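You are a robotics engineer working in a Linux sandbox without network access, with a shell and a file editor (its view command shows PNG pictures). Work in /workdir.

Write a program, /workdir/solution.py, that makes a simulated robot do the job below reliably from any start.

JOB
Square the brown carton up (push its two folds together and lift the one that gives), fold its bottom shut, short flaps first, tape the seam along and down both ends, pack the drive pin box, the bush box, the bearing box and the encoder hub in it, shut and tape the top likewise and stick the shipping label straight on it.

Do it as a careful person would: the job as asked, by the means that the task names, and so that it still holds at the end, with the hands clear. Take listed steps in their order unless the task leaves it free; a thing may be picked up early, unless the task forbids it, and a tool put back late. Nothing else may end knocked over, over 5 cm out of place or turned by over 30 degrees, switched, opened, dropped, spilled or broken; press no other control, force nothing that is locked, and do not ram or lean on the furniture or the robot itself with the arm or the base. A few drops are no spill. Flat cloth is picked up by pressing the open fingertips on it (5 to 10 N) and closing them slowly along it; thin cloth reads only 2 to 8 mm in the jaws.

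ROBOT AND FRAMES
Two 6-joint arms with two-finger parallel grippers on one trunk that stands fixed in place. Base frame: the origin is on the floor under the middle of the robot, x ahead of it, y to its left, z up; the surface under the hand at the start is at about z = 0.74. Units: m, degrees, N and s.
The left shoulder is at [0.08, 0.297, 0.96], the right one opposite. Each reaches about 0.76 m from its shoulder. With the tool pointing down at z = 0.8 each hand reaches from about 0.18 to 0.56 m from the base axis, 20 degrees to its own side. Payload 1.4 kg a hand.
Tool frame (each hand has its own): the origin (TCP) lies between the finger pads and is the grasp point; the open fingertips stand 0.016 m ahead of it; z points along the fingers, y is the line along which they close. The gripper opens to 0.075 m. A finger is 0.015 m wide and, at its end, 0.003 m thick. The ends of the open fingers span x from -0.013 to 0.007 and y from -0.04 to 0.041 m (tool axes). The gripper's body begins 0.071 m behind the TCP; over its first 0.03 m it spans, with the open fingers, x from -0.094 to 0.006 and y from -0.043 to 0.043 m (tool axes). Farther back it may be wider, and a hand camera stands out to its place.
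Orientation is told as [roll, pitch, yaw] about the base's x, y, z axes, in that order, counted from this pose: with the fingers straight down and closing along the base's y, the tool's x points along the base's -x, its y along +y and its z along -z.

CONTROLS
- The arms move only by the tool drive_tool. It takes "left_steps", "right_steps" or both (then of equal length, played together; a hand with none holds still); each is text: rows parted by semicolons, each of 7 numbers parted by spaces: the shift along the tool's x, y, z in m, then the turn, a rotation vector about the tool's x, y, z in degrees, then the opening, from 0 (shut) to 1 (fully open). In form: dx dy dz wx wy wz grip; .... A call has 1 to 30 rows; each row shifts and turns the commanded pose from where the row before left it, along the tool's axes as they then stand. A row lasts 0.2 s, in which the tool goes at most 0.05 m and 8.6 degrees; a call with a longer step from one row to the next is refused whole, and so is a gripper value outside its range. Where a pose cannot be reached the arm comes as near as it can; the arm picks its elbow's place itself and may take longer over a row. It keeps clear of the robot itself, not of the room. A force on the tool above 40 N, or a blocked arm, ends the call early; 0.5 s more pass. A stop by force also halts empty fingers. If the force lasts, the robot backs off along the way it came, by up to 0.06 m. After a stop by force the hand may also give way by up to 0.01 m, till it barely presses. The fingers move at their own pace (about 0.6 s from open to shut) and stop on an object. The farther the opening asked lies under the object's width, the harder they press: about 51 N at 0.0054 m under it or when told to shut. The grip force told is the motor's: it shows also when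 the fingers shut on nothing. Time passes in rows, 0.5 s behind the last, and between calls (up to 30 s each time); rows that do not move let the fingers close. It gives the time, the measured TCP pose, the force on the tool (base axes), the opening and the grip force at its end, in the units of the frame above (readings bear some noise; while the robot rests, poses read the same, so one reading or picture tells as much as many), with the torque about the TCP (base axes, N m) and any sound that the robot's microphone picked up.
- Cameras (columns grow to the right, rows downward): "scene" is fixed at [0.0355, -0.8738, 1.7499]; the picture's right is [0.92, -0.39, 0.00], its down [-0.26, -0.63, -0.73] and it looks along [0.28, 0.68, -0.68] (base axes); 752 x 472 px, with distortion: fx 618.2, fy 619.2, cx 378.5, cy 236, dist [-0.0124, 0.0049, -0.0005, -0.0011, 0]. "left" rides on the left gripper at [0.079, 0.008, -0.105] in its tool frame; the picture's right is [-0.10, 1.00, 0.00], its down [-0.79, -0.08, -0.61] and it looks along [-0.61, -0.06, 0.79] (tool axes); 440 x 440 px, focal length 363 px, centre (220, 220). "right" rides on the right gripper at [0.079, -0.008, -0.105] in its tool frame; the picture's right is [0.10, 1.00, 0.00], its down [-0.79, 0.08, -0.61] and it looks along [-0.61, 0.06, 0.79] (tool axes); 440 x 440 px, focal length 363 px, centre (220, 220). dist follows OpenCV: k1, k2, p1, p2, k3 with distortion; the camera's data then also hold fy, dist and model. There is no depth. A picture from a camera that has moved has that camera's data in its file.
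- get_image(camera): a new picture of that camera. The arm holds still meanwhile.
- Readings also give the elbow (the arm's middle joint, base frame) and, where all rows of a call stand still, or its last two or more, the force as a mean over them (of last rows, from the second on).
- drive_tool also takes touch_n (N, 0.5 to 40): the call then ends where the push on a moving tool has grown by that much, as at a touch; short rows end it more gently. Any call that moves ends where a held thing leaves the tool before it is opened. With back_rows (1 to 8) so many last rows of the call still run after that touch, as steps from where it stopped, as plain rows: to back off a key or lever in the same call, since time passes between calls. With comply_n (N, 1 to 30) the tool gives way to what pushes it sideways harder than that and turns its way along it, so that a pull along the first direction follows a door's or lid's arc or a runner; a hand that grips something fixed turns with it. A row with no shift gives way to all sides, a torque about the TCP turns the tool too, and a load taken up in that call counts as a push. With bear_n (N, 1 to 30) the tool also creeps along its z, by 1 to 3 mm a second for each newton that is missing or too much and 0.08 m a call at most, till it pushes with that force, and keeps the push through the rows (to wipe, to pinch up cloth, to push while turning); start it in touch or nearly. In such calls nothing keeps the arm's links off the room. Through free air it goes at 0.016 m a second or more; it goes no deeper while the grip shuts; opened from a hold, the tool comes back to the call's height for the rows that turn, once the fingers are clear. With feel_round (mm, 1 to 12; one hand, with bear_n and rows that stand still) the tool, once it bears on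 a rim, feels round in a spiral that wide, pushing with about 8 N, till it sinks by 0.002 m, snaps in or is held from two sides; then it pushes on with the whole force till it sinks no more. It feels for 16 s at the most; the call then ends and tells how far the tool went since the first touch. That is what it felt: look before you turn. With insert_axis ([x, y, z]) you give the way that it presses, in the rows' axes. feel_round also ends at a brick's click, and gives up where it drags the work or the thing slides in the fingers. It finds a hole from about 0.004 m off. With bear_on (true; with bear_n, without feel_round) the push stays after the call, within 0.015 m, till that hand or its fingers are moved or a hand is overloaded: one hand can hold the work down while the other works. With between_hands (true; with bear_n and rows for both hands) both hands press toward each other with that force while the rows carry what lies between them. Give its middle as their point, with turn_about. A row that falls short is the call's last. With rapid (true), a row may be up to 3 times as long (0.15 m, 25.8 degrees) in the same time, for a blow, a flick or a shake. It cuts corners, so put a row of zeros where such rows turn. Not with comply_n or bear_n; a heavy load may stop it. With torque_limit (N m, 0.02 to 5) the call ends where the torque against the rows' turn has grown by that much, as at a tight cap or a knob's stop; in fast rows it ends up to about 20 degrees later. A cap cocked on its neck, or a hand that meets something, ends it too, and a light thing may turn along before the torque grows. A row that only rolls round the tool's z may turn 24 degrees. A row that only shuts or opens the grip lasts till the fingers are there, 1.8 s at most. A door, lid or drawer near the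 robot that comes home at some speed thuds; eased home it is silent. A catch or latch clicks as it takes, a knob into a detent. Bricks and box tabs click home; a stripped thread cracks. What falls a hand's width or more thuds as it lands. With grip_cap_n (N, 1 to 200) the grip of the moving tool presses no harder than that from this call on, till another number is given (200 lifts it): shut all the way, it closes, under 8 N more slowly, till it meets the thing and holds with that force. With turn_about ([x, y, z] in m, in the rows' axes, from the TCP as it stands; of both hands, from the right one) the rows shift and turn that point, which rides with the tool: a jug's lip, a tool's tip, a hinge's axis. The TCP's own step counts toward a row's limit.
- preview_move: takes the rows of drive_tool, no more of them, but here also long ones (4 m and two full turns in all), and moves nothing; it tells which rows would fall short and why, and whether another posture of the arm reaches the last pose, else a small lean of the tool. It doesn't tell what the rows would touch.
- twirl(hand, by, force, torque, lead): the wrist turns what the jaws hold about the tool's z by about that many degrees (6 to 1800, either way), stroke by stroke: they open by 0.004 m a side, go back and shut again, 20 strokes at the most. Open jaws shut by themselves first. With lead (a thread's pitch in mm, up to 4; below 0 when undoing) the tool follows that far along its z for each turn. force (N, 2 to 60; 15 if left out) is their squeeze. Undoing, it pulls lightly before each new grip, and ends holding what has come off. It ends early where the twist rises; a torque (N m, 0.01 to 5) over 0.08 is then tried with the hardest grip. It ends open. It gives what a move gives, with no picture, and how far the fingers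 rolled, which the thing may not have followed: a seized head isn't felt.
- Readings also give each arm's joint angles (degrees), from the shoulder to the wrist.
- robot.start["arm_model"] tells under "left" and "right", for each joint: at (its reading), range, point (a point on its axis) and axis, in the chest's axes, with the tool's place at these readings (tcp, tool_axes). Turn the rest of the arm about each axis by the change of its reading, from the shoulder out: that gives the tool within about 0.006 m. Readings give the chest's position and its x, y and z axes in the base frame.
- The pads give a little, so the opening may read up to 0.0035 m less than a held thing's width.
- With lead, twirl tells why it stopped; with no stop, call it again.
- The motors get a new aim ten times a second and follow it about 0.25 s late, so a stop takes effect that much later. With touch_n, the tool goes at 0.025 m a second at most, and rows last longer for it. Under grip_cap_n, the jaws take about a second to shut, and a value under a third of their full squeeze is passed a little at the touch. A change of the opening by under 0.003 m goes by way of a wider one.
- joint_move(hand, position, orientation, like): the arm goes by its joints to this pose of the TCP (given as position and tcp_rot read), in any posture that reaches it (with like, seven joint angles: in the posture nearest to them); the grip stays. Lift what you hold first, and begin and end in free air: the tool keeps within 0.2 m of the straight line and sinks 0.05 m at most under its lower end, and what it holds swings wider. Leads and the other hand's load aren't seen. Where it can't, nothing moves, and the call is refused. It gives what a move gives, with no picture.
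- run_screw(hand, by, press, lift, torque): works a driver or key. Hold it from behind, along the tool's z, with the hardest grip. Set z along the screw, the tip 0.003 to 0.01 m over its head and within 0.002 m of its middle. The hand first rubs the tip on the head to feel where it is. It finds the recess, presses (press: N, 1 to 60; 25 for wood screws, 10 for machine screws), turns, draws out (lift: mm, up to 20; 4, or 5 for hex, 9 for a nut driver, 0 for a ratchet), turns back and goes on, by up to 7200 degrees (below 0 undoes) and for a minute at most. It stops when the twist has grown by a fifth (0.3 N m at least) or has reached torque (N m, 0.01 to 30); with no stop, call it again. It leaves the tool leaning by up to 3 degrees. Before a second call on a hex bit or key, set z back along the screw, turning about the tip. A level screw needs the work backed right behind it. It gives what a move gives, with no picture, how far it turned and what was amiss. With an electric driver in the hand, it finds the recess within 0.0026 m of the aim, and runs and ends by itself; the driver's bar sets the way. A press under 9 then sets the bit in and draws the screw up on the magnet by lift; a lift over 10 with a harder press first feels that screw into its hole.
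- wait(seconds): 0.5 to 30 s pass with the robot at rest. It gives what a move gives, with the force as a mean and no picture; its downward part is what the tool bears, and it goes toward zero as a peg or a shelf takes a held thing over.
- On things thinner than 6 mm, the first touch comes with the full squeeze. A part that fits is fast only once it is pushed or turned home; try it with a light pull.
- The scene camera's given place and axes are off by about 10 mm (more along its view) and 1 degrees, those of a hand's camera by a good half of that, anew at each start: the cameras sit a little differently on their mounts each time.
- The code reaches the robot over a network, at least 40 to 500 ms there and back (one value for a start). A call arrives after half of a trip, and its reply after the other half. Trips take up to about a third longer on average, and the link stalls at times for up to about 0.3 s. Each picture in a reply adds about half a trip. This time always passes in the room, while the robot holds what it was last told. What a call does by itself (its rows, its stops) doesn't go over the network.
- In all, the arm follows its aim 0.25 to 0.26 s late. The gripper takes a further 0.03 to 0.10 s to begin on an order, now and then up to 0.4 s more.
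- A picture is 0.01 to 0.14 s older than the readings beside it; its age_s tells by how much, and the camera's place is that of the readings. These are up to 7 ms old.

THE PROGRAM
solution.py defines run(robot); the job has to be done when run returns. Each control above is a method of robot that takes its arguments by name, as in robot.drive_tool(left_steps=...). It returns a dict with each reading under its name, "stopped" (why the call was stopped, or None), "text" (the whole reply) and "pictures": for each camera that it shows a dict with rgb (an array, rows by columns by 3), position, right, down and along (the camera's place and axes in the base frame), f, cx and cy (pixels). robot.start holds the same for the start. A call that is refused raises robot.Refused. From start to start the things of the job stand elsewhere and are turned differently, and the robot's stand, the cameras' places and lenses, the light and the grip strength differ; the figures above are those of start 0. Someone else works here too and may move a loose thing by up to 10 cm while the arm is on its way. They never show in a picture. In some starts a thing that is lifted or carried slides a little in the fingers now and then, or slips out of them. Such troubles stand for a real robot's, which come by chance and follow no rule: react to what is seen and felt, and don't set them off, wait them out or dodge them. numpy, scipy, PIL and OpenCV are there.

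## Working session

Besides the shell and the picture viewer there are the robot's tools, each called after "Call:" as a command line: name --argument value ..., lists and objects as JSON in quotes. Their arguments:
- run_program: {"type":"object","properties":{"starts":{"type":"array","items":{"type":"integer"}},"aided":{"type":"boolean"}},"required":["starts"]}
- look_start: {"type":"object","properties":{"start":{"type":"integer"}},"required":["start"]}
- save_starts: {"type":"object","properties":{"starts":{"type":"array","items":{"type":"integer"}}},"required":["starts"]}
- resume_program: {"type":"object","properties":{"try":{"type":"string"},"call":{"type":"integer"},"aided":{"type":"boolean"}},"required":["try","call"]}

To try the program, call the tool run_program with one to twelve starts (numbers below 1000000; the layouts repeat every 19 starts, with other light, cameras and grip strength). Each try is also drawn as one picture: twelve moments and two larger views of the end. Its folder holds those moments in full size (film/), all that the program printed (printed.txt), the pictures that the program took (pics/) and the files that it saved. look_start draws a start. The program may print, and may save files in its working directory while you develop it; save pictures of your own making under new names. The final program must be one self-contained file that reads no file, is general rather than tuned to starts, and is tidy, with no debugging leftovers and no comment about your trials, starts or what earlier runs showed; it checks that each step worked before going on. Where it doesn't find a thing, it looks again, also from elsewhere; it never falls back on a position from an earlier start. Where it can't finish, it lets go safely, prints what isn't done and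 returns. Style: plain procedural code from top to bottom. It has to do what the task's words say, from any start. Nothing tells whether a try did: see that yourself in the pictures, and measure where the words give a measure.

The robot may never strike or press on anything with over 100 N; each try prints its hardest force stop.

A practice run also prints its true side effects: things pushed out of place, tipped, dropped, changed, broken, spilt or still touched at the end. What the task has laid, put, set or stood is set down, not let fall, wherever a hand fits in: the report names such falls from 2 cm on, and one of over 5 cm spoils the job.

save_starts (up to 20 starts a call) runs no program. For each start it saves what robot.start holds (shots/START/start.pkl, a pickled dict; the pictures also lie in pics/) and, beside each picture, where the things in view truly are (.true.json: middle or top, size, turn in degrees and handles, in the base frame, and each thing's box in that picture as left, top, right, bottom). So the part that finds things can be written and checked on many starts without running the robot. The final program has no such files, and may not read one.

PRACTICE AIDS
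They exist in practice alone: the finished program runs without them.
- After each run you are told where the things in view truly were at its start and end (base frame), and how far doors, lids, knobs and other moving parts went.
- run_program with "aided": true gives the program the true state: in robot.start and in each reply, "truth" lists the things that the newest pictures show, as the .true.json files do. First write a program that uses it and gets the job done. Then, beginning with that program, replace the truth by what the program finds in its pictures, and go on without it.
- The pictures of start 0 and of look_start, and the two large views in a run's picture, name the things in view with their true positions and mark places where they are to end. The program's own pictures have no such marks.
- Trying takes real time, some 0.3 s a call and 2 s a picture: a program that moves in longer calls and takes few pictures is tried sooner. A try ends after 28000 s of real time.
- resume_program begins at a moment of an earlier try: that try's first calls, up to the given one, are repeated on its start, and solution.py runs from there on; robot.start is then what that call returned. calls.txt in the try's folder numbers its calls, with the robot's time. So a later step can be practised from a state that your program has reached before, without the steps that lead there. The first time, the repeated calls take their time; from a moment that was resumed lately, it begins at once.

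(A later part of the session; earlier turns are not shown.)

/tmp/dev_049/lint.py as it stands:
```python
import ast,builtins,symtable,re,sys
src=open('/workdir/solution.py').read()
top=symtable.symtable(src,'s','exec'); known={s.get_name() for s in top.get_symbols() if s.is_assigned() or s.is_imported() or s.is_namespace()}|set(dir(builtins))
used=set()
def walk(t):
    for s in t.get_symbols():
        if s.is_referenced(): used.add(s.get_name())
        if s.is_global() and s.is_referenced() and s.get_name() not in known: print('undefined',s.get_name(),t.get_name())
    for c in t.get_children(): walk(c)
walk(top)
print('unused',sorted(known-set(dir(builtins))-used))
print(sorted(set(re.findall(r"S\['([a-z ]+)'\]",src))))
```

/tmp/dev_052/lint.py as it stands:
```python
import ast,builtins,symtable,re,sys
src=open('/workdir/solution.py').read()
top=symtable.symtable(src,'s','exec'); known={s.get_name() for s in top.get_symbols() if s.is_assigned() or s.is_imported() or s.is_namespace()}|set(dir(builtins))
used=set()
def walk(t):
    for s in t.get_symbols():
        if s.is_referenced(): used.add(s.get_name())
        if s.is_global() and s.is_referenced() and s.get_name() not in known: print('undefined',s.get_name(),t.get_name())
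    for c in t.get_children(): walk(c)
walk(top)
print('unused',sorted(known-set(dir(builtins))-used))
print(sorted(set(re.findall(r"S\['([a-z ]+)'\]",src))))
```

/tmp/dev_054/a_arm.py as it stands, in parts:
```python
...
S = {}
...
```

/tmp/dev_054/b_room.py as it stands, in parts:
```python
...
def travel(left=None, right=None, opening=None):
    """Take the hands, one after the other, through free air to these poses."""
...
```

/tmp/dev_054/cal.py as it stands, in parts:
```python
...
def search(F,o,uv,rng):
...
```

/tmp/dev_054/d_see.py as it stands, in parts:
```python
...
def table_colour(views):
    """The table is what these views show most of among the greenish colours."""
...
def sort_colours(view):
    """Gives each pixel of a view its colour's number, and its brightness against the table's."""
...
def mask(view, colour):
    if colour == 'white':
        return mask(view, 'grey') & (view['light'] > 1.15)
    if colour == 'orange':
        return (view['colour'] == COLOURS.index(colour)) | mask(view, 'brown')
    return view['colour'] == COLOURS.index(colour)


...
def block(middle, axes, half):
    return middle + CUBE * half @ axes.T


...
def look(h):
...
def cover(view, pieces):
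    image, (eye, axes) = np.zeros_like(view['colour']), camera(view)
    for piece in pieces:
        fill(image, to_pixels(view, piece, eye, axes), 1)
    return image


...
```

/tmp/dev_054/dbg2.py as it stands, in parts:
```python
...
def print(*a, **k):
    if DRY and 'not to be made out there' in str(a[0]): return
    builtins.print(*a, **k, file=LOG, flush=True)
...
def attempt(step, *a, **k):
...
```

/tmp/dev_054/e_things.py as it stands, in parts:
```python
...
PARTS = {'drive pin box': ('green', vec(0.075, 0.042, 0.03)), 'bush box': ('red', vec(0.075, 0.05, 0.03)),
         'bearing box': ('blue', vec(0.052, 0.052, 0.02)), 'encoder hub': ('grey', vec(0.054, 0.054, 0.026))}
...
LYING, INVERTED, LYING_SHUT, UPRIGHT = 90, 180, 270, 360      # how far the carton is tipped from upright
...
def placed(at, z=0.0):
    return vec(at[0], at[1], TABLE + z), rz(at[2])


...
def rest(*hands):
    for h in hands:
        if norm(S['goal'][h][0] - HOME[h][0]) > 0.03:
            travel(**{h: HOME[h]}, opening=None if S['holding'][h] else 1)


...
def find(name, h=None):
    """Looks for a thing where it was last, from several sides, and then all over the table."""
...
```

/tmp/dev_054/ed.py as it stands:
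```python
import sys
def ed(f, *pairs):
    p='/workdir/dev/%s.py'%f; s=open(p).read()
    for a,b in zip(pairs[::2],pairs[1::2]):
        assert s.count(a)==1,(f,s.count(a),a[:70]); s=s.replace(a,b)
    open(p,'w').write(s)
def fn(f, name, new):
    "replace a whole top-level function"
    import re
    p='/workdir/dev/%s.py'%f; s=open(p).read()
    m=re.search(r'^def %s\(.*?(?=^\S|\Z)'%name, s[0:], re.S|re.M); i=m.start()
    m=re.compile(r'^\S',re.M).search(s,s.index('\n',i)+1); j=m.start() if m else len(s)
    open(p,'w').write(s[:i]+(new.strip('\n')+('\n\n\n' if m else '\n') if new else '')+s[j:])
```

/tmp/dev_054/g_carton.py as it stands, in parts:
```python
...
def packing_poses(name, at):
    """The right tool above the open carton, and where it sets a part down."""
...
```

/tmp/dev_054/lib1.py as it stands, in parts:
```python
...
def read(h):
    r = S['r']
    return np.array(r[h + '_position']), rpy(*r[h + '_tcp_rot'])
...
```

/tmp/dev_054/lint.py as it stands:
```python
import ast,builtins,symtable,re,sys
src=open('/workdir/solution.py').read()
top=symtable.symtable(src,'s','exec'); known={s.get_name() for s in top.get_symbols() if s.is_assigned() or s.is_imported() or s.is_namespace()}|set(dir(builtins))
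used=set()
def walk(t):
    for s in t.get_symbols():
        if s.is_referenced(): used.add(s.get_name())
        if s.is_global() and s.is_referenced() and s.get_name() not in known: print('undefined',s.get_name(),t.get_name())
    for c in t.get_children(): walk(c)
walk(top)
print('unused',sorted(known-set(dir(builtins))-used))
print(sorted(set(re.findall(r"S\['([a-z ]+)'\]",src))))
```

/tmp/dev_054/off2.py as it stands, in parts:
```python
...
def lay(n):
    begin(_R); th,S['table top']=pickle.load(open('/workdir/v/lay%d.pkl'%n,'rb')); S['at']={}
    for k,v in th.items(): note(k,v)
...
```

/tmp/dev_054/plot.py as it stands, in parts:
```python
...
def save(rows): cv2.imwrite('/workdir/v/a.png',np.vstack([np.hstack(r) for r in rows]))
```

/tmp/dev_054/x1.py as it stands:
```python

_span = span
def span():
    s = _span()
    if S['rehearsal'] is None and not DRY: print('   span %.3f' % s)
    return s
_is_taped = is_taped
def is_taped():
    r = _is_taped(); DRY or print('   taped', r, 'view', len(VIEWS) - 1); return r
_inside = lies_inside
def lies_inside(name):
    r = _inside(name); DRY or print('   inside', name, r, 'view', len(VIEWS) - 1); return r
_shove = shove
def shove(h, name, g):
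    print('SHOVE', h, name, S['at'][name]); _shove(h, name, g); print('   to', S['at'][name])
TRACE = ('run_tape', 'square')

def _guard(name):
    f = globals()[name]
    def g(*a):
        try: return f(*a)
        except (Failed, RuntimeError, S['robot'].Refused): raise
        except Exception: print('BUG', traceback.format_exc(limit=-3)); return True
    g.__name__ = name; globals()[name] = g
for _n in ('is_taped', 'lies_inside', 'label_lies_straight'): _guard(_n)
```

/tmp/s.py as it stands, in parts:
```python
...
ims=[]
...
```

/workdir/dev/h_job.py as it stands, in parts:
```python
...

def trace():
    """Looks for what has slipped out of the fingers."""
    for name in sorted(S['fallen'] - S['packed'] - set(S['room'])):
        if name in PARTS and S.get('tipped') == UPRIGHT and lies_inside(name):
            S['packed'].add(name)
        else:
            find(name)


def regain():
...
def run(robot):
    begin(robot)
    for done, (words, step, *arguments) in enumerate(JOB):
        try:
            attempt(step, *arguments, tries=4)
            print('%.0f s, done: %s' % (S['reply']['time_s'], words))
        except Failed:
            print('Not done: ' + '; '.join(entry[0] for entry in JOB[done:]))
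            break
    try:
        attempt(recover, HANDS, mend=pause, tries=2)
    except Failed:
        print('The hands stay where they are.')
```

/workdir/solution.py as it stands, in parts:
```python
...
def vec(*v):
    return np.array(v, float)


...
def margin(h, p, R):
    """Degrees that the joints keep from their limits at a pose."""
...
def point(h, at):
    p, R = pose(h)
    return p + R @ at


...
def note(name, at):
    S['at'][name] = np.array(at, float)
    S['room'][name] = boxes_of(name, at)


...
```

View /tmp/g.png

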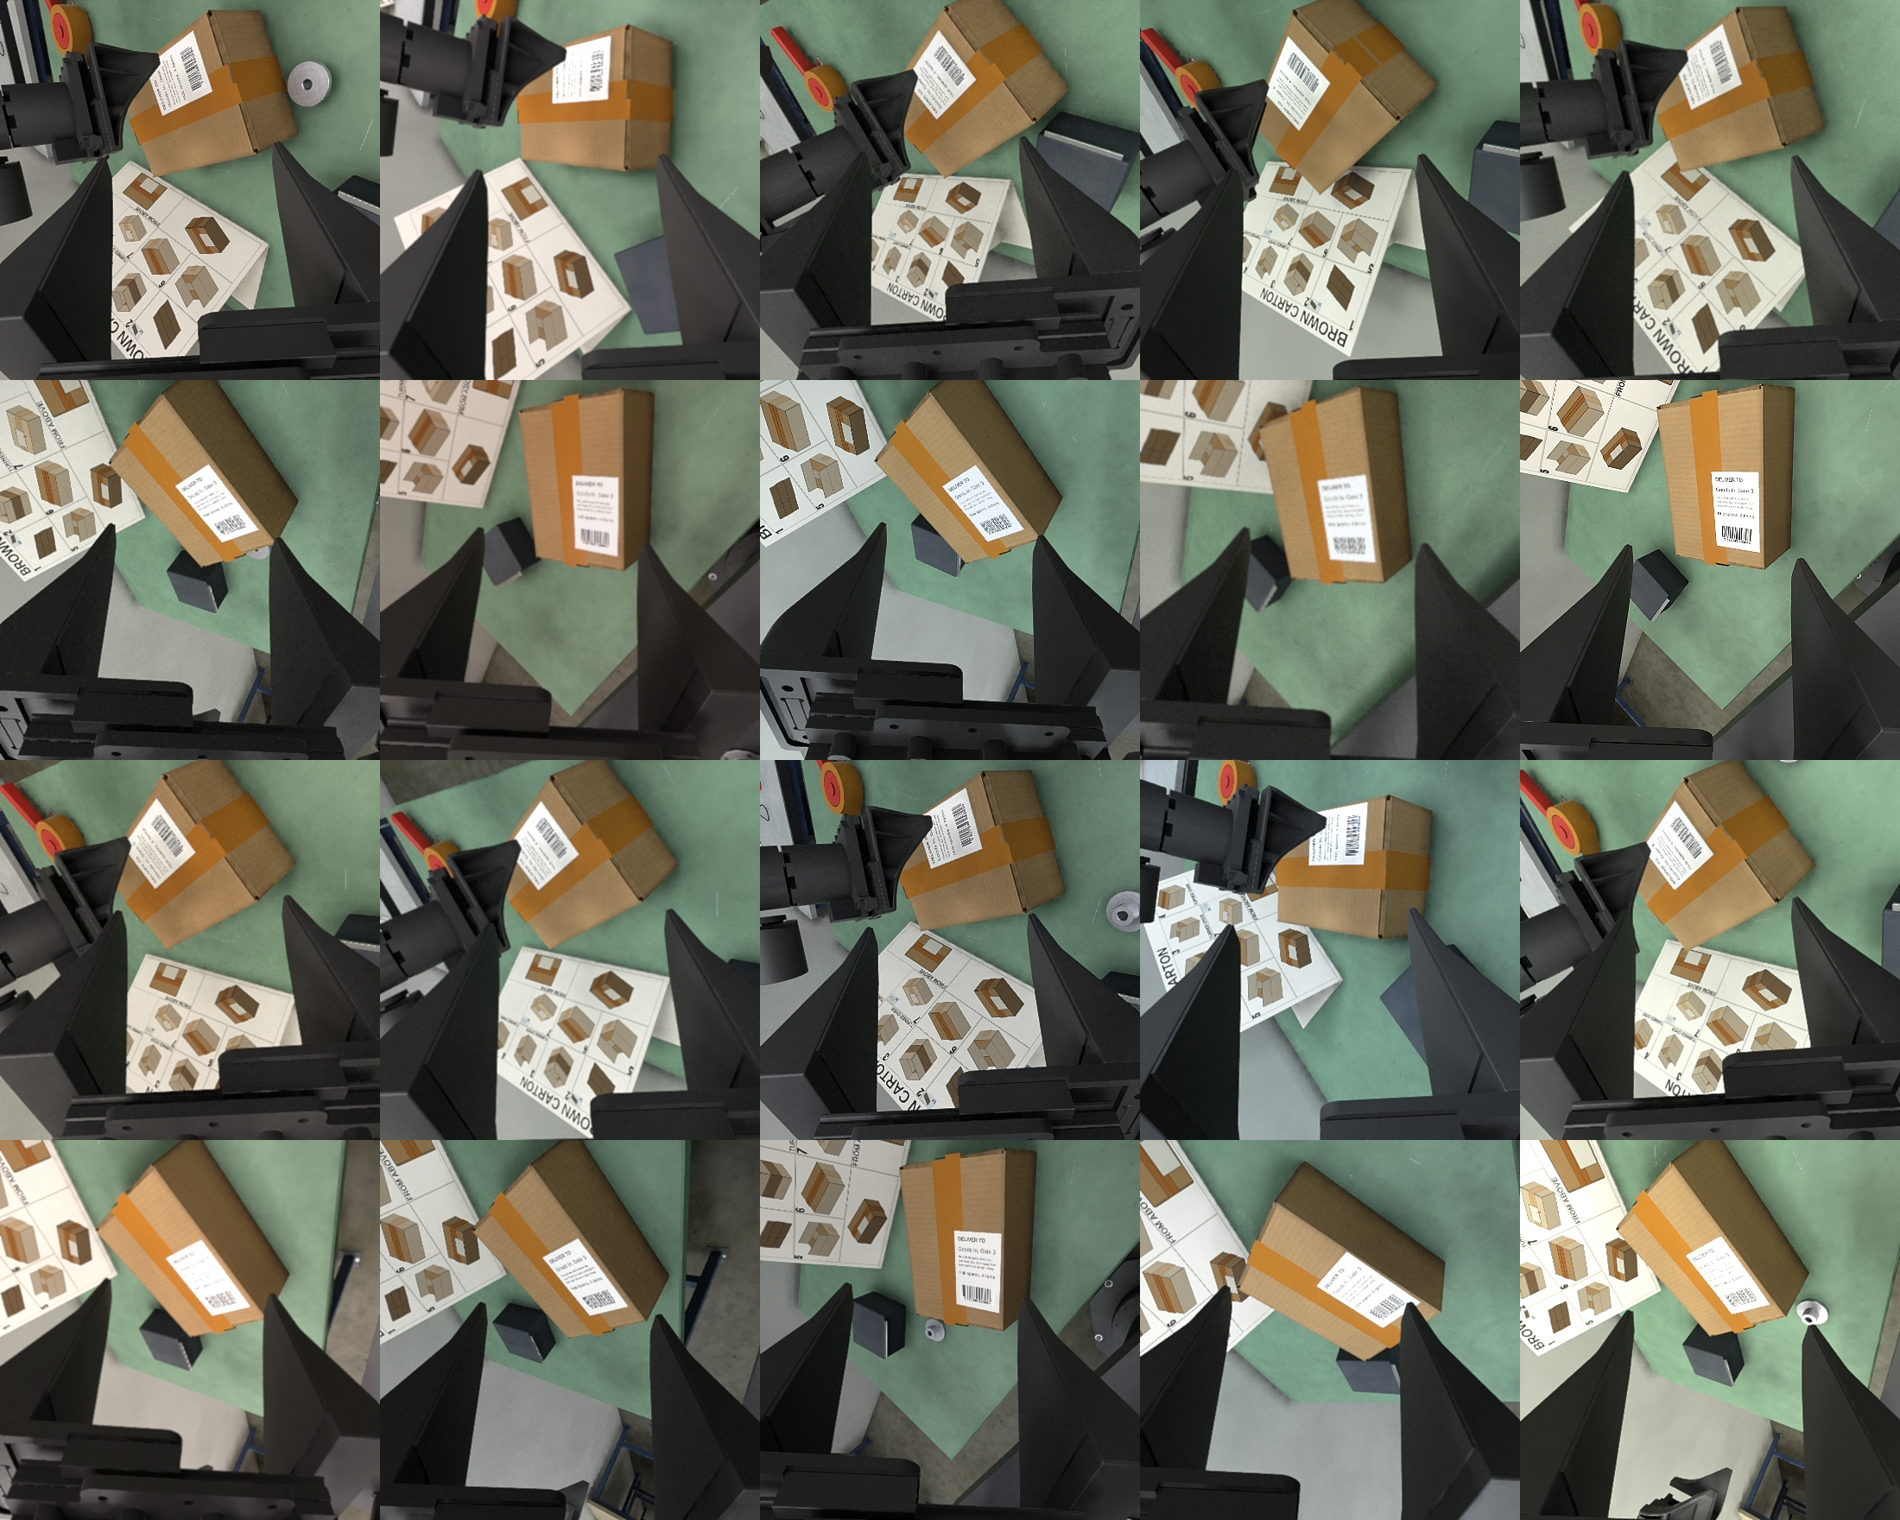

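View /tmp/g2.png

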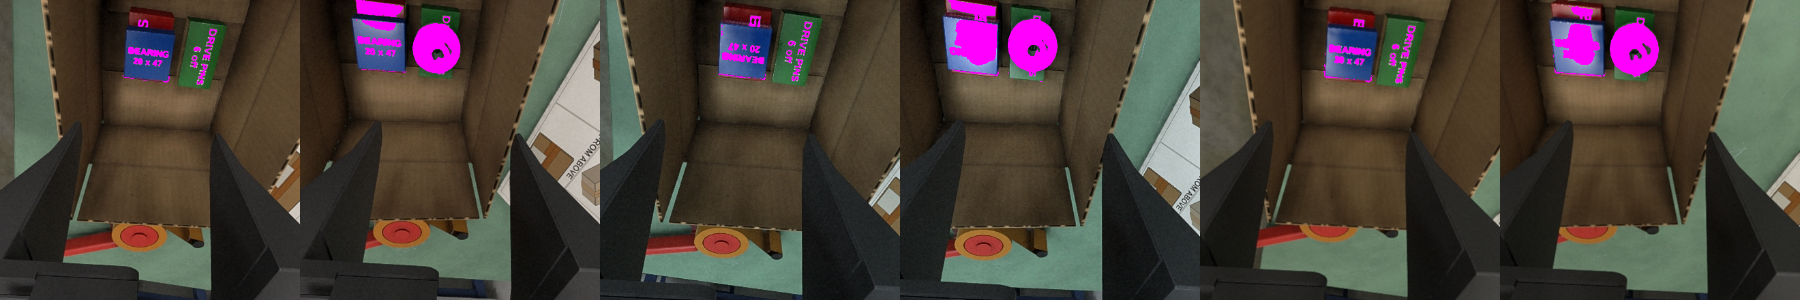

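```bash
cd /workdir; python3 - <<'E'
exec(open('/workdir/dev/ed.py').read())
fn('h_job','lies_inside','''
def lies_inside(name):
    """Lettering and glare on the boxes are as grey as the hub, so it has to show as a broad patch from two places."""
    at = S['at']['carton']
    places, breadth = ((name, 'bearing box'), 13) if name == 'encoder hub' else ((name,), 5)
    rest('left')
    for place in places:
        travel(right=packing_poses(place, at)[0], opening=1)
        view = look('right')
        patch = mask(view, PARTS[name][0]) & (cover(view, [block(*placed(at, 0.03), (0.08, 0.115, 0.03))]) > 0)
        if cv2.morphologyEx(patch.astype(np.uint8), cv2.MORPH_OPEN, np.ones((breadth, breadth))).sum() < 90 * breadth:
            return False
    return True
''')
fn('h_job','trace','''
def trace():
    """Looks for what has slipped out of the fingers."""
    for name in sorted(S['fallen'] - S['packed'] - set(S['room'])):
        if name in PARTS and lost_over_carton(name) and lies_inside(name):
            S['packed'].add(name)
        else:
            find(name)
''')
ed('h_job', "def trace():", '''def lost_over_carton(name):
    if S.get('tipped') != UPRIGHT:
        return False
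    o, C = placed(S['at']['carton'])
    return (np.abs((placed(S['at'][name])[0] - o) @ C)[:2] < (0.125, 0.16)).all()


def trace():''', "attempt(step, *arguments, tries=4)", "attempt(step, *arguments, tries=6)")
E
grep -n -A16 "^def look(h)\|^def table_colour\|^def sort_colours" dev/d_see.py | cut -c1-160
cat > /tmp/q15.py <<'E'
exec(open('/workdir/dev/off2.py').read())
import glob,re
lay(1); v0=view(52,24,0); ims=[]
for n in (40,42,44,45,46,49,51,52,56,73):
    d='/workdir/runs/054_start%d/'%n; T={int(l.split()[0]):float(l.split()[1]) for l in open(d+'calls.txt') if l[0].isdigit()}
    P=sorted((int(f.split('/')[-1].split('_')[0]),f) for f in glob.glob(d+'pics/*_right.png'))
    mk=lambda f: dict(v0,hand='right',rgb=cv2.imread(f)[:,:,::-1].copy().astype(v0['rgb'].dtype),gap=0.075)
    S['table']['right']=table_colour([mk(f) for k,f in P[1:] if T.get(k,0)<125][:8]); out=[]
    for nm in ('bearing box','encoder hub'):
        t=float(re.search(r'(\d+) s, done: pack the '+nm,open(d+'printed.txt').read())[1])
        v=mk([f for k,f in P if T.get(k,0)<=t+1][-1]); sort_colours(v); g=mask(v,'grey').astype(np.uint8); g[170:]=0; g[:,:140]=0; g[:,370:]=0
        out.append([int(cv2.morphologyEx(g,cv2.MORPH_OPEN,np.ones((k,k))).sum()) for k in (5,13)]); ims.append(v['rgb'][:200,120:400].astype(np.uint8))
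    print(n,out)
cv2.imwrite('/tmp/g2.png',np.vstack([np.hstack([ims[2*(5*r+i)+j] for i in range(5)]) for r in (0,1) for j in (0,1)])[:,:,::-1])
E
export OMP_NUM_THREADS=1; ./B dev/dbg2.py dev/x1.py; (timeout 100 ./DD 2 > /tmp/o2 2>&1 &); timeout 60 python3 /tmp/q15.py
```

```text
47:def table_colour(views):
48-    """The table is what these views show most of among the greenish colours."""
49-    a, b, light = np.stack([chroma(v) for v in views], axis=1)[:, :, ::4, ::4].reshape(3, -1)
50-    green = (b - a > 0.2) & (b - a < 0.7) & (light > 50)
51-    if green.sum() < 2000:
52-        raise Failed('the table is not to be seen')
53-    green &= np.abs(a - np.percentile(a[green], 15)) < 0.12
54-    return [np.median(c[green]) for c in (a, b, light)]
55-
56-
57:def sort_colours(view):
58-    """Gives each pixel of a view its colour's number, and its brightness against the table's."""
59-    a, b, light = chroma(view)
60-    a0, b0, usual = S['table'][view['hand']]
61-    table = (np.hypot(a - a0, b - b0) < 0.08) & (light > 50)
62-    view['light'] = light / (np.median(light[table]) if table.sum() > 2000 else usual)
63-    nearest = np.argmin([(a - a0 - sa) ** 2 + (b - b0 - sb) ** 2 for _, sa, sb in SHADES], axis=0)
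64-    colour = np.array([COLOURS.index(s[0]) for s in SHADES], np.uint8)[nearest]
65-    colour[view['light'] < np.where(colour == COLOURS.index('grey'), 0.6, 0.3)] = COLOURS.index('dark')
66-    _, patches, stats, _ = cv2.connectedComponentsWithStats((colour == COLOURS.index('brown')).astype(np.uint8), connectivity=4)
67-    colour[(patches > 0) & (stats[patches, cv2.CC_STAT_AREA] < 1500)] = COLOURS.index('dark')
68-    jaw = np.vstack([FINGER, FINGER * (1, 0, 1)]) + view['gap'] / 2 * Y
69-    held = [ball[:3] + CUBE * ball[3] for ball in view['held']]
70-    for part in (jaw, jaw * (1, -1, 1), CUBE * (0.056, 0.09, 0.012) + (-0.044, 0, -0.078), *held):
71-        fill(colour, to_pixels(view, part, *MOUNT[view['hand']]), COLOURS.index('hand'), 5)
72-    view.update(colour=colour, outlines={})
73-
--
190:def look(h):
191-    pause()
192-    picture = S['robot'].get_image(camera=h)['pictures'][h]
193-    view = dict(hand=h, rgb=np.asarray(picture['rgb']), f=picture['f'], centre=vec(picture['cx'], picture['cy']) - 0.5,
194-                gap=gap(h), joints=bent_joints(h), held=S['held'][h])
195-    if h in S['table']:
196-        sort_colours(view)
197-    return view
198-
199-
200-def fit(views, shape_at, guess, spread, reaches=(40, 20, 10, 5, 3)):
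201-    """The numbers for which a shape lies best on the outlines seen."""
202-    x, cameras = guess, [camera(v) for v in views]
203-    for reach in reaches:
204-        pairs = [pair_up(v, shape_at(x), reach) for v in views]
205-
206-        def residuals(y):
40 [[1104, 847], [1104, 847]]
42 [[320, 0], [320, 0]]
44 [[1676, 1317], [1676, 1317]]
45 [[999, 859], [999, 859]]
46 [[827, 735], [827, 735]]
49 [[1227, 967], [1227, 967]]
51 [[943, 781], [943, 781]]
52 [[923, 847], [923, 847]]
56 [[255, 0], [255, 0]]
73 [[1062, 907], [1062, 907]]
```

View /tmp/g2.png

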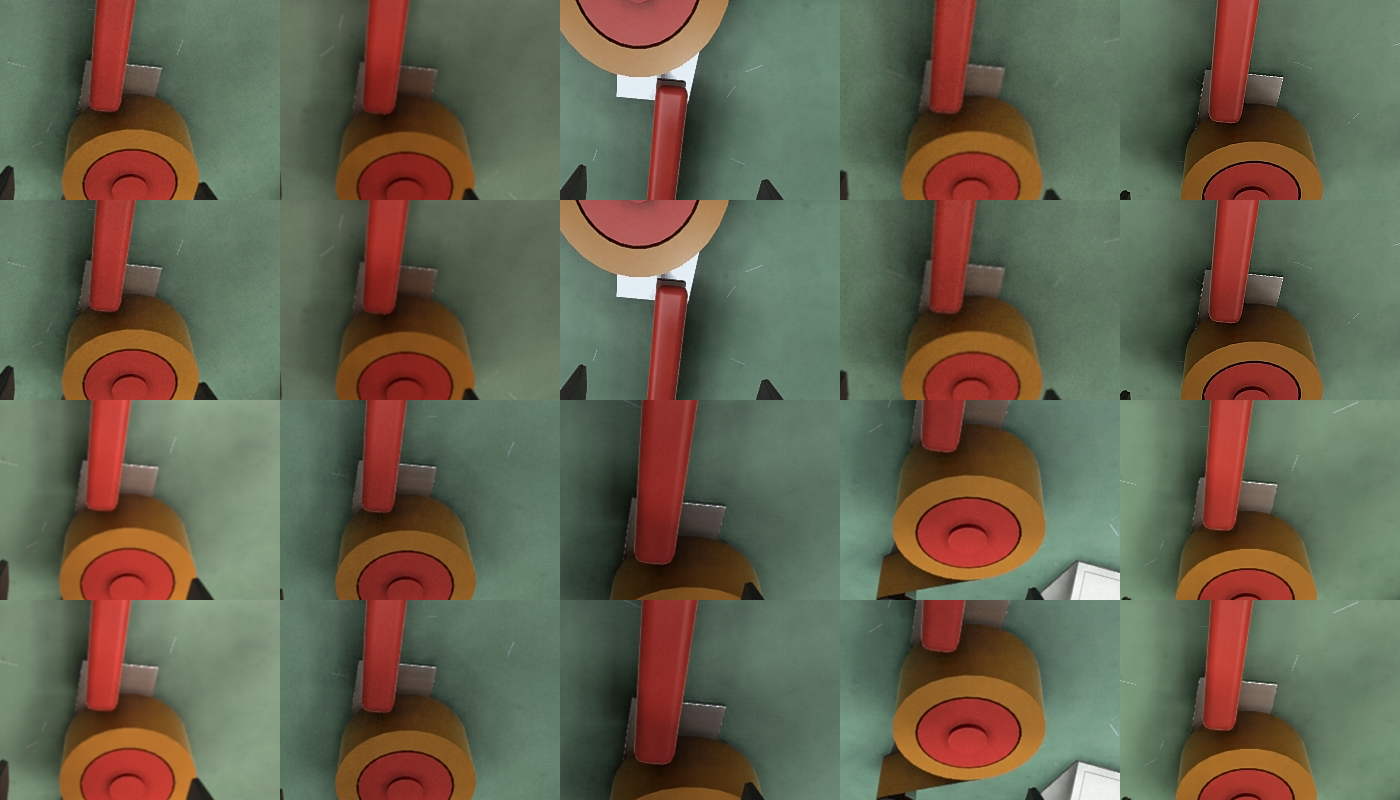

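```bash
cd /workdir; python3 - <<'E'
s=open('/tmp/q15.py').read()
s=s.replace("    mk=lambda","""    A=sorted((int(f.split('/')[-1].split('_')[0]),f) for f in glob.glob(d+'pics/*.png') if not f.split('/')[-1].startswith('000')); G=[float(l.split()[1]) for l in open(d+'calls.txt') if 'get_image' in l]
    T={k:t for (k,f),t in zip(A,G)}; print(len(A),len(G),end=' ')
    mk=lambda""")
open('/tmp/q15.py','w').write(s)
E
OMP_NUM_THREADS=1 timeout 60 python3 /tmp/q15.py; cat /tmp/o2 | grep -v "done:" | cut -c1-160; tail -3 v/dry2.txt
```

```text
111 111 40 [[468, 0], [188, 0]]
118 118 42 [[958, 0], [3586, 2721]]
154 154 44 [[238, 0], [3705, 3266]]
103 103 45 [[1172, 0], [5794, 5422]]
101 101 46 [[55, 0], [3926, 3495]]
105 105 49 [[855, 0], [3896, 3652]]
121 121 51 [[385, 0], [4050, 3653]]
107 107 52 [[429, 0], [65, 0]]
126 126 56 [[647, 0], [5075, 4386]]
105 105 73 [[342, 0], [695, 471]]
```

View /tmp/g2.png

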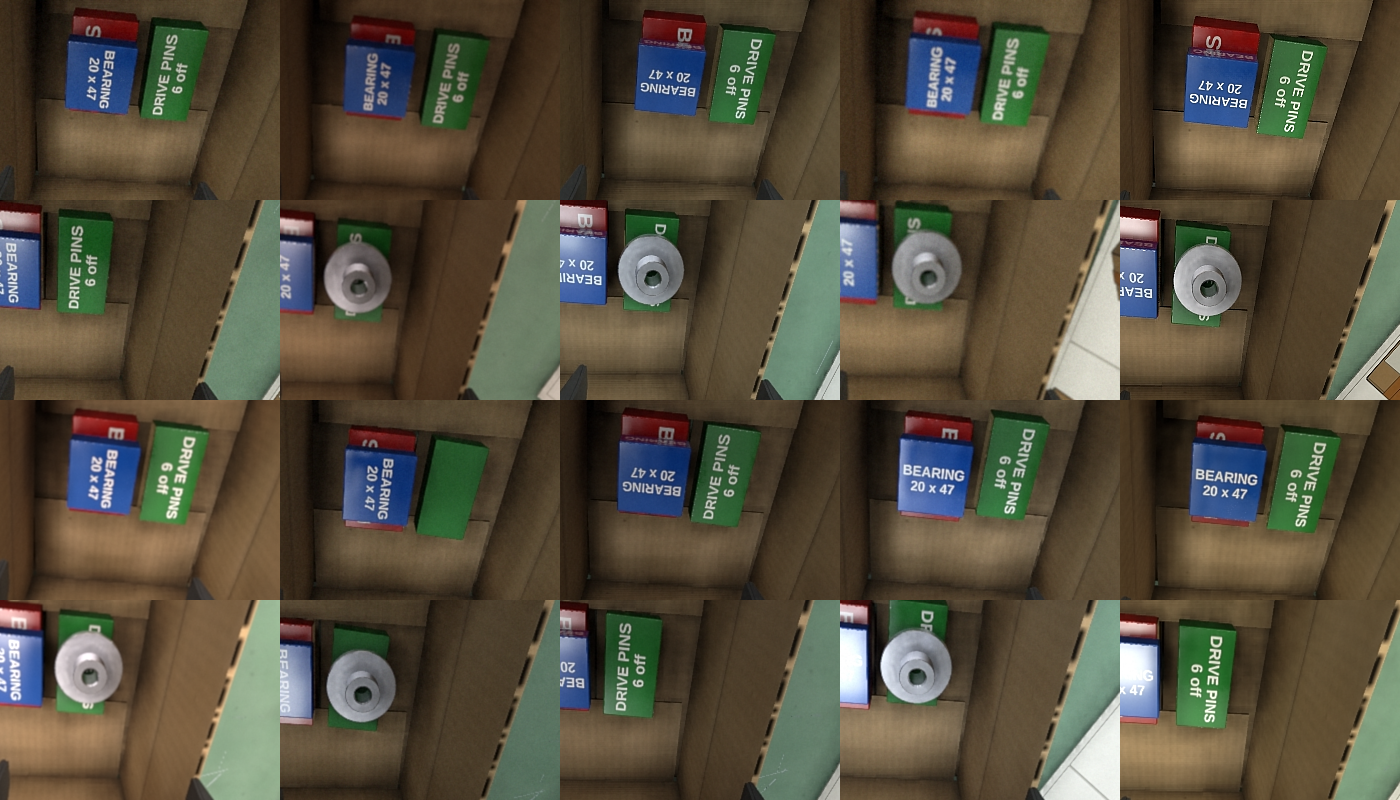

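```bash
cd /workdir; for i in $(seq 40); do pgrep -f dry.py >/dev/null || break; sleep 1; done; grep -v "done:" /tmp/o2 | cut -c1-140; tail -3 v/dry2.txt; ./B; python3 -m py_compile solution.py; python3 dev/lint.py | head -1; diff /tmp/solution_054.py solution.py; cat > /tmp/q16.py <<'E'
exec(open('/workdir/dev/off2.py').read())
import glob,re
lay(1); print('before squaring', lost_over_carton('encoder hub'))
S['tipped']=UPRIGHT; note('carton',[0.38,-0.28,12,88,100,100,90,90,0,0,0,0])
for p in ((0.446,0.058),(0.295,-0.045),(0.365,-0.01),(0.38,-0.25)): S['at']['encoder hub']=vec(*p,0); print(p,lost_over_carton('encoder hub'))
L={m[1]:int(m[2]) for m in re.finditer(r'inside (.*) True view (\d+)',open('/workdir/runs/052_start25/log.txt').read())}
def rest(*a): pass
def travel(**k): print('  margin %.0f'%margin('right',*k['right']),end='')
for name,seq in (('encoder hub',('encoder hub','encoder hub')),('encoder hub',('encoder hub','bearing box')),('bush box',('bush box',)),('drive pin box',('drive pin box',)),('bearing box',('bearing box',))):
    V=[view(52,25,L[k]) for k in seq]
    def look(h): return V.pop(0)
    print(' ',name,seq,lies_inside(name))
from PIL import Image
W=Image.new('RGB',(280*7,280*4))
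for i,n in enumerate((42,44,45,46,49,51,56)):
    d='/workdir/runs/054_start%d/'%n
    A=sorted((int(f.split('/')[-1].split('_')[0]),f) for f in glob.glob(d+'pics/*.png') if not f.split('/')[-1].startswith('000')); G=[float(l.split()[1]) for l in open(d+'calls.txt') if 'get_image' in l]
    for j,w in enumerate(('bottom','top')):
        t=float(re.search(r'(\d+) s, done: shut and tape the '+w,open(d+'printed.txt').read())[1]); F=[f for (k,f),g in zip(A,G) if g<=t+1]
        for r,f in enumerate(([f for f in F if 'left' in f][-1],F[-1])): W.paste(Image.open(f).convert('RGB').crop((60,0,380,320)).resize((280,280)).point(lambda v:int(255*(v/255)**0.7)),(280*i,280*(2*j+r)))
W.save('/tmp/g.png')
E
OMP_NUM_THREADS=1 timeout 60 python3 /tmp/q16.py
```

```text
PLAN 5s work [ 0.428 -0.175 30.   ] aside [ 0.38 -0.28 12.  ] labelling [ 0.428 -0.175 30.   ] spot [ 0.35 -0.13  5.  ] park [ 0.35 -0.65 35
HIT run_tape:1691 {'arms': 0}
The flaps stay shut after two strips, but the tape is not to be made out everywhere.
The flaps stay shut after two strips, but the tape is not to be made out everywhere.
1090 s, done: put the tape gun back
END t1097 cpu68

unused ['run']
1899a1900,1906
> def lost_over_carton(name):
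>     if S.get('tipped') != UPRIGHT:
>         return False
>     o, C = placed(S['at']['carton'])
>     return (np.abs((placed(S['at'][name])[0] - o) @ C)[:2] < (0.125, 0.16)).all()
> 
> 
1903c1910
<         if name in PARTS and S.get('tipped') == UPRIGHT and lies_inside(name):
---
>         if name in PARTS and lost_over_carton(name) and lies_inside(name):
2067a2075
>     """Lettering and glare on the boxes are as grey as the hub, so it has to show as a broad patch from two places."""
2068a2077
>     places, breadth = ((name, 'bearing box'), 13) if name == 'encoder hub' else ((name,), 5)
2070,2073c2079,2085
<     travel(right=packing_poses(name, at)[0], opening=1)
<     view = look('right')
<     inside = cover(view, [block(*placed(at, 0.03), (0.08, 0.115, 0.03))]) > 0
<     return cv2.morphologyEx((mask(view, PARTS[name][0]) & inside).astype(np.uint8), cv2.MORPH_OPEN, np.ones((5, 5))).sum() > 450
---
>     for place in places:
>         travel(right=packing_poses(place, at)[0], opening=1)
>         view = look('right')
>         patch = mask(view, PARTS[name][0]) & (cover(view, [block(*placed(at, 0.03), (0.08, 0.115, 0.03))]) > 0)
>         if cv2.morphologyEx(patch.astype(np.uint8), cv2.MORPH_OPEN, np.ones((breadth, breadth))).sum() < 90 * breadth:
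>             return False
>     return True
2158c2170
<             attempt(step, *arguments, tries=4)
---
>             attempt(step, *arguments, tries=6)
before squaring False
(0.446, 0.058) False
(0.295, -0.045) False
(0.365, -0.01) False
(0.38, -0.25) True
  margin 16  margin 13  encoder hub ('encoder hub', 'encoder hub') True
  margin 16  margin 13  encoder hub ('encoder hub', 'bearing box') False
  margin 13  bush box ('bush box',) True
  margin 31  drive pin box ('drive pin box',) True
  margin 13  bearing box ('bearing box',) True
```

View /tmp/g.png

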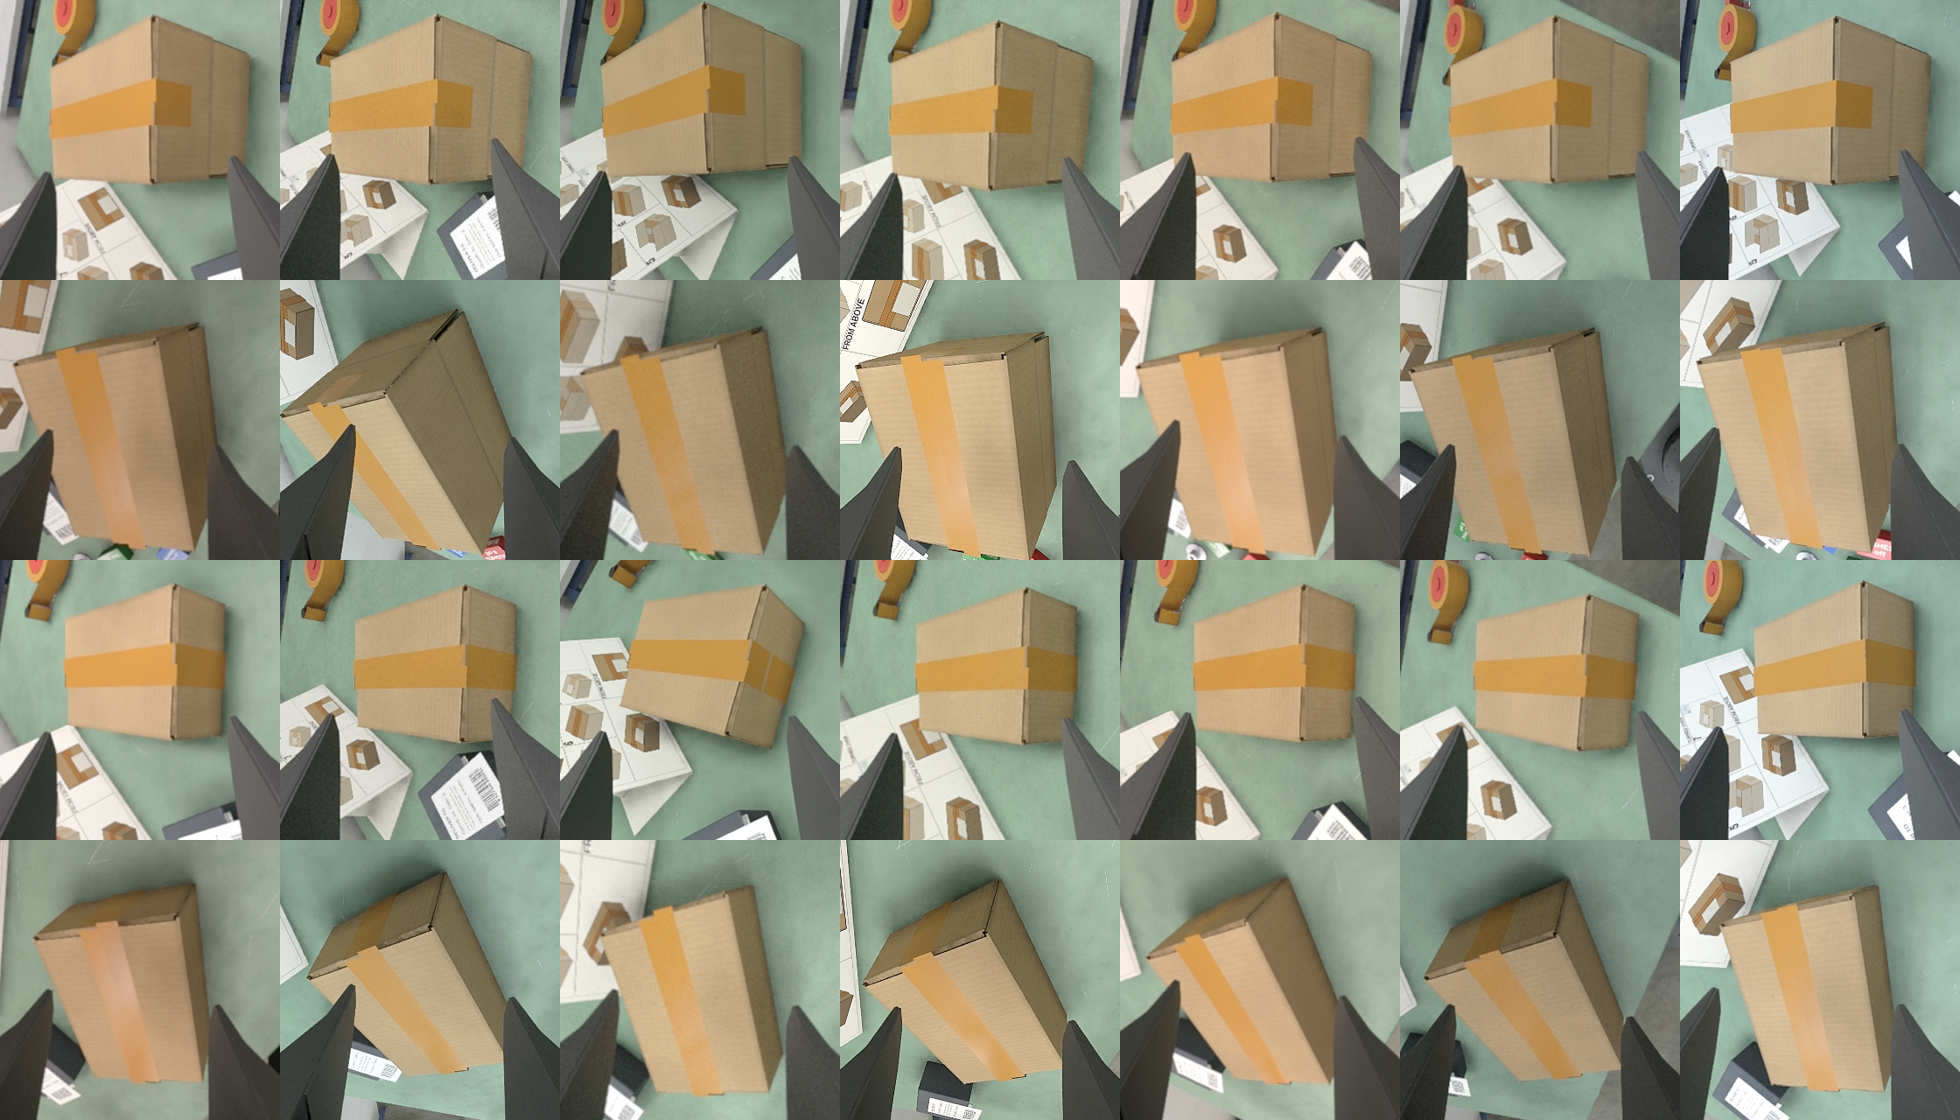

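```bash
cd /workdir; python3 - <<'E'
from PIL import Image
import glob
W=Image.new('RGB',(440*4,380*2))
for i,n in enumerate((42,44,45,46,49,51,56)):
    m=Image.open(sorted(glob.glob('runs/054_start%d/film/*.png'%n))[-1]).convert('RGB')
    W.paste(m.crop((230,80,494,308)).resize((440,380),Image.LANCZOS).point(lambda v:int(255*(v/255)**0.7)),(440*(i%4),380*(i//4)))
W.save('/tmp/g.png')
E
grep -c "pickle\|DRY\|truth" solution.py
```

```text
0
```

View /tmp/g.png

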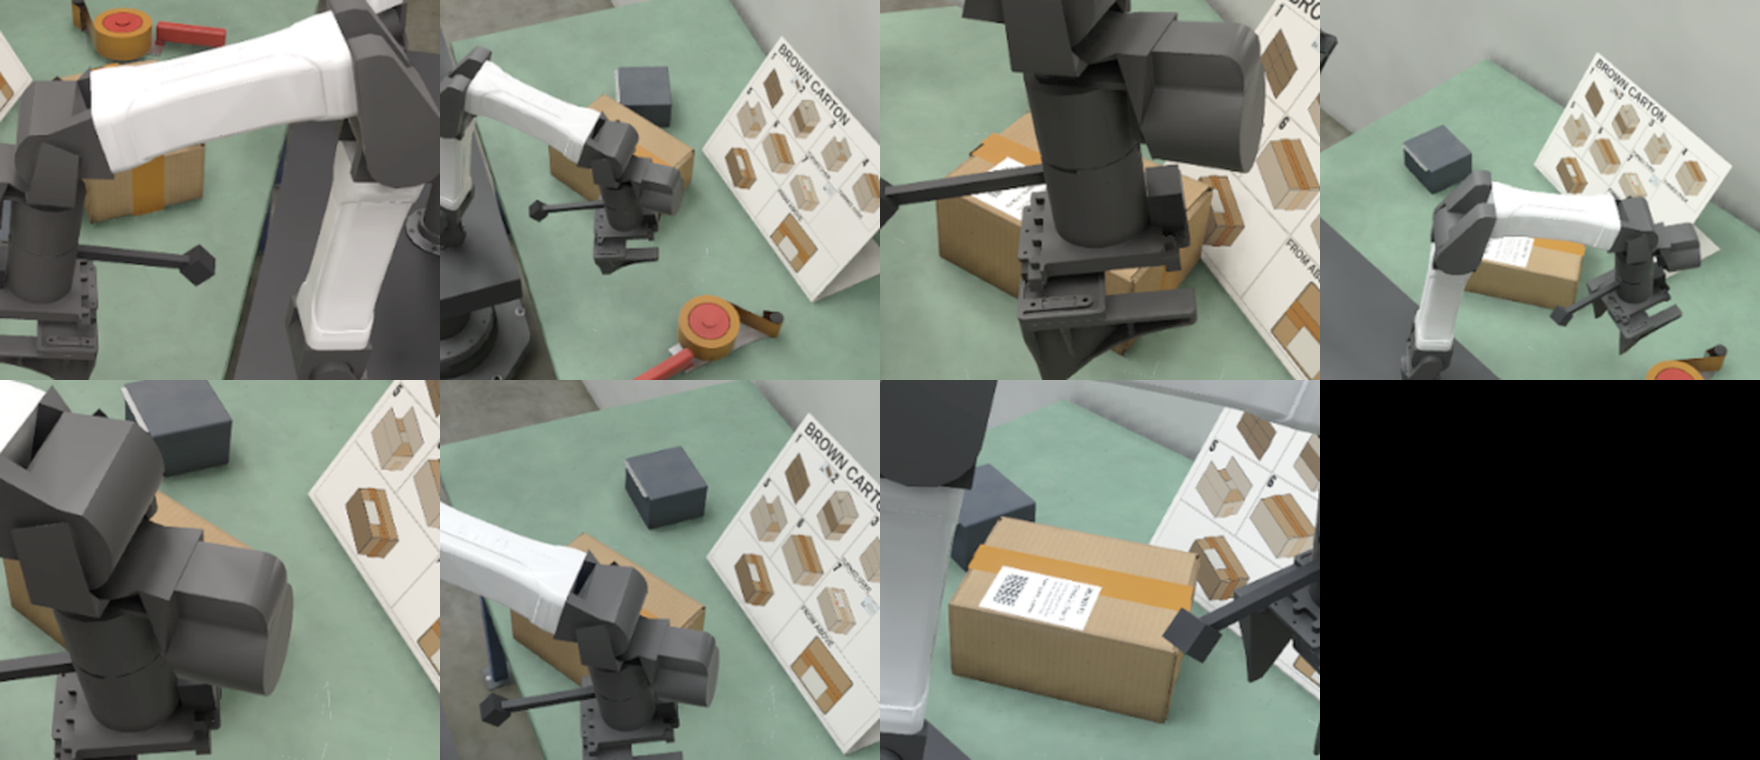

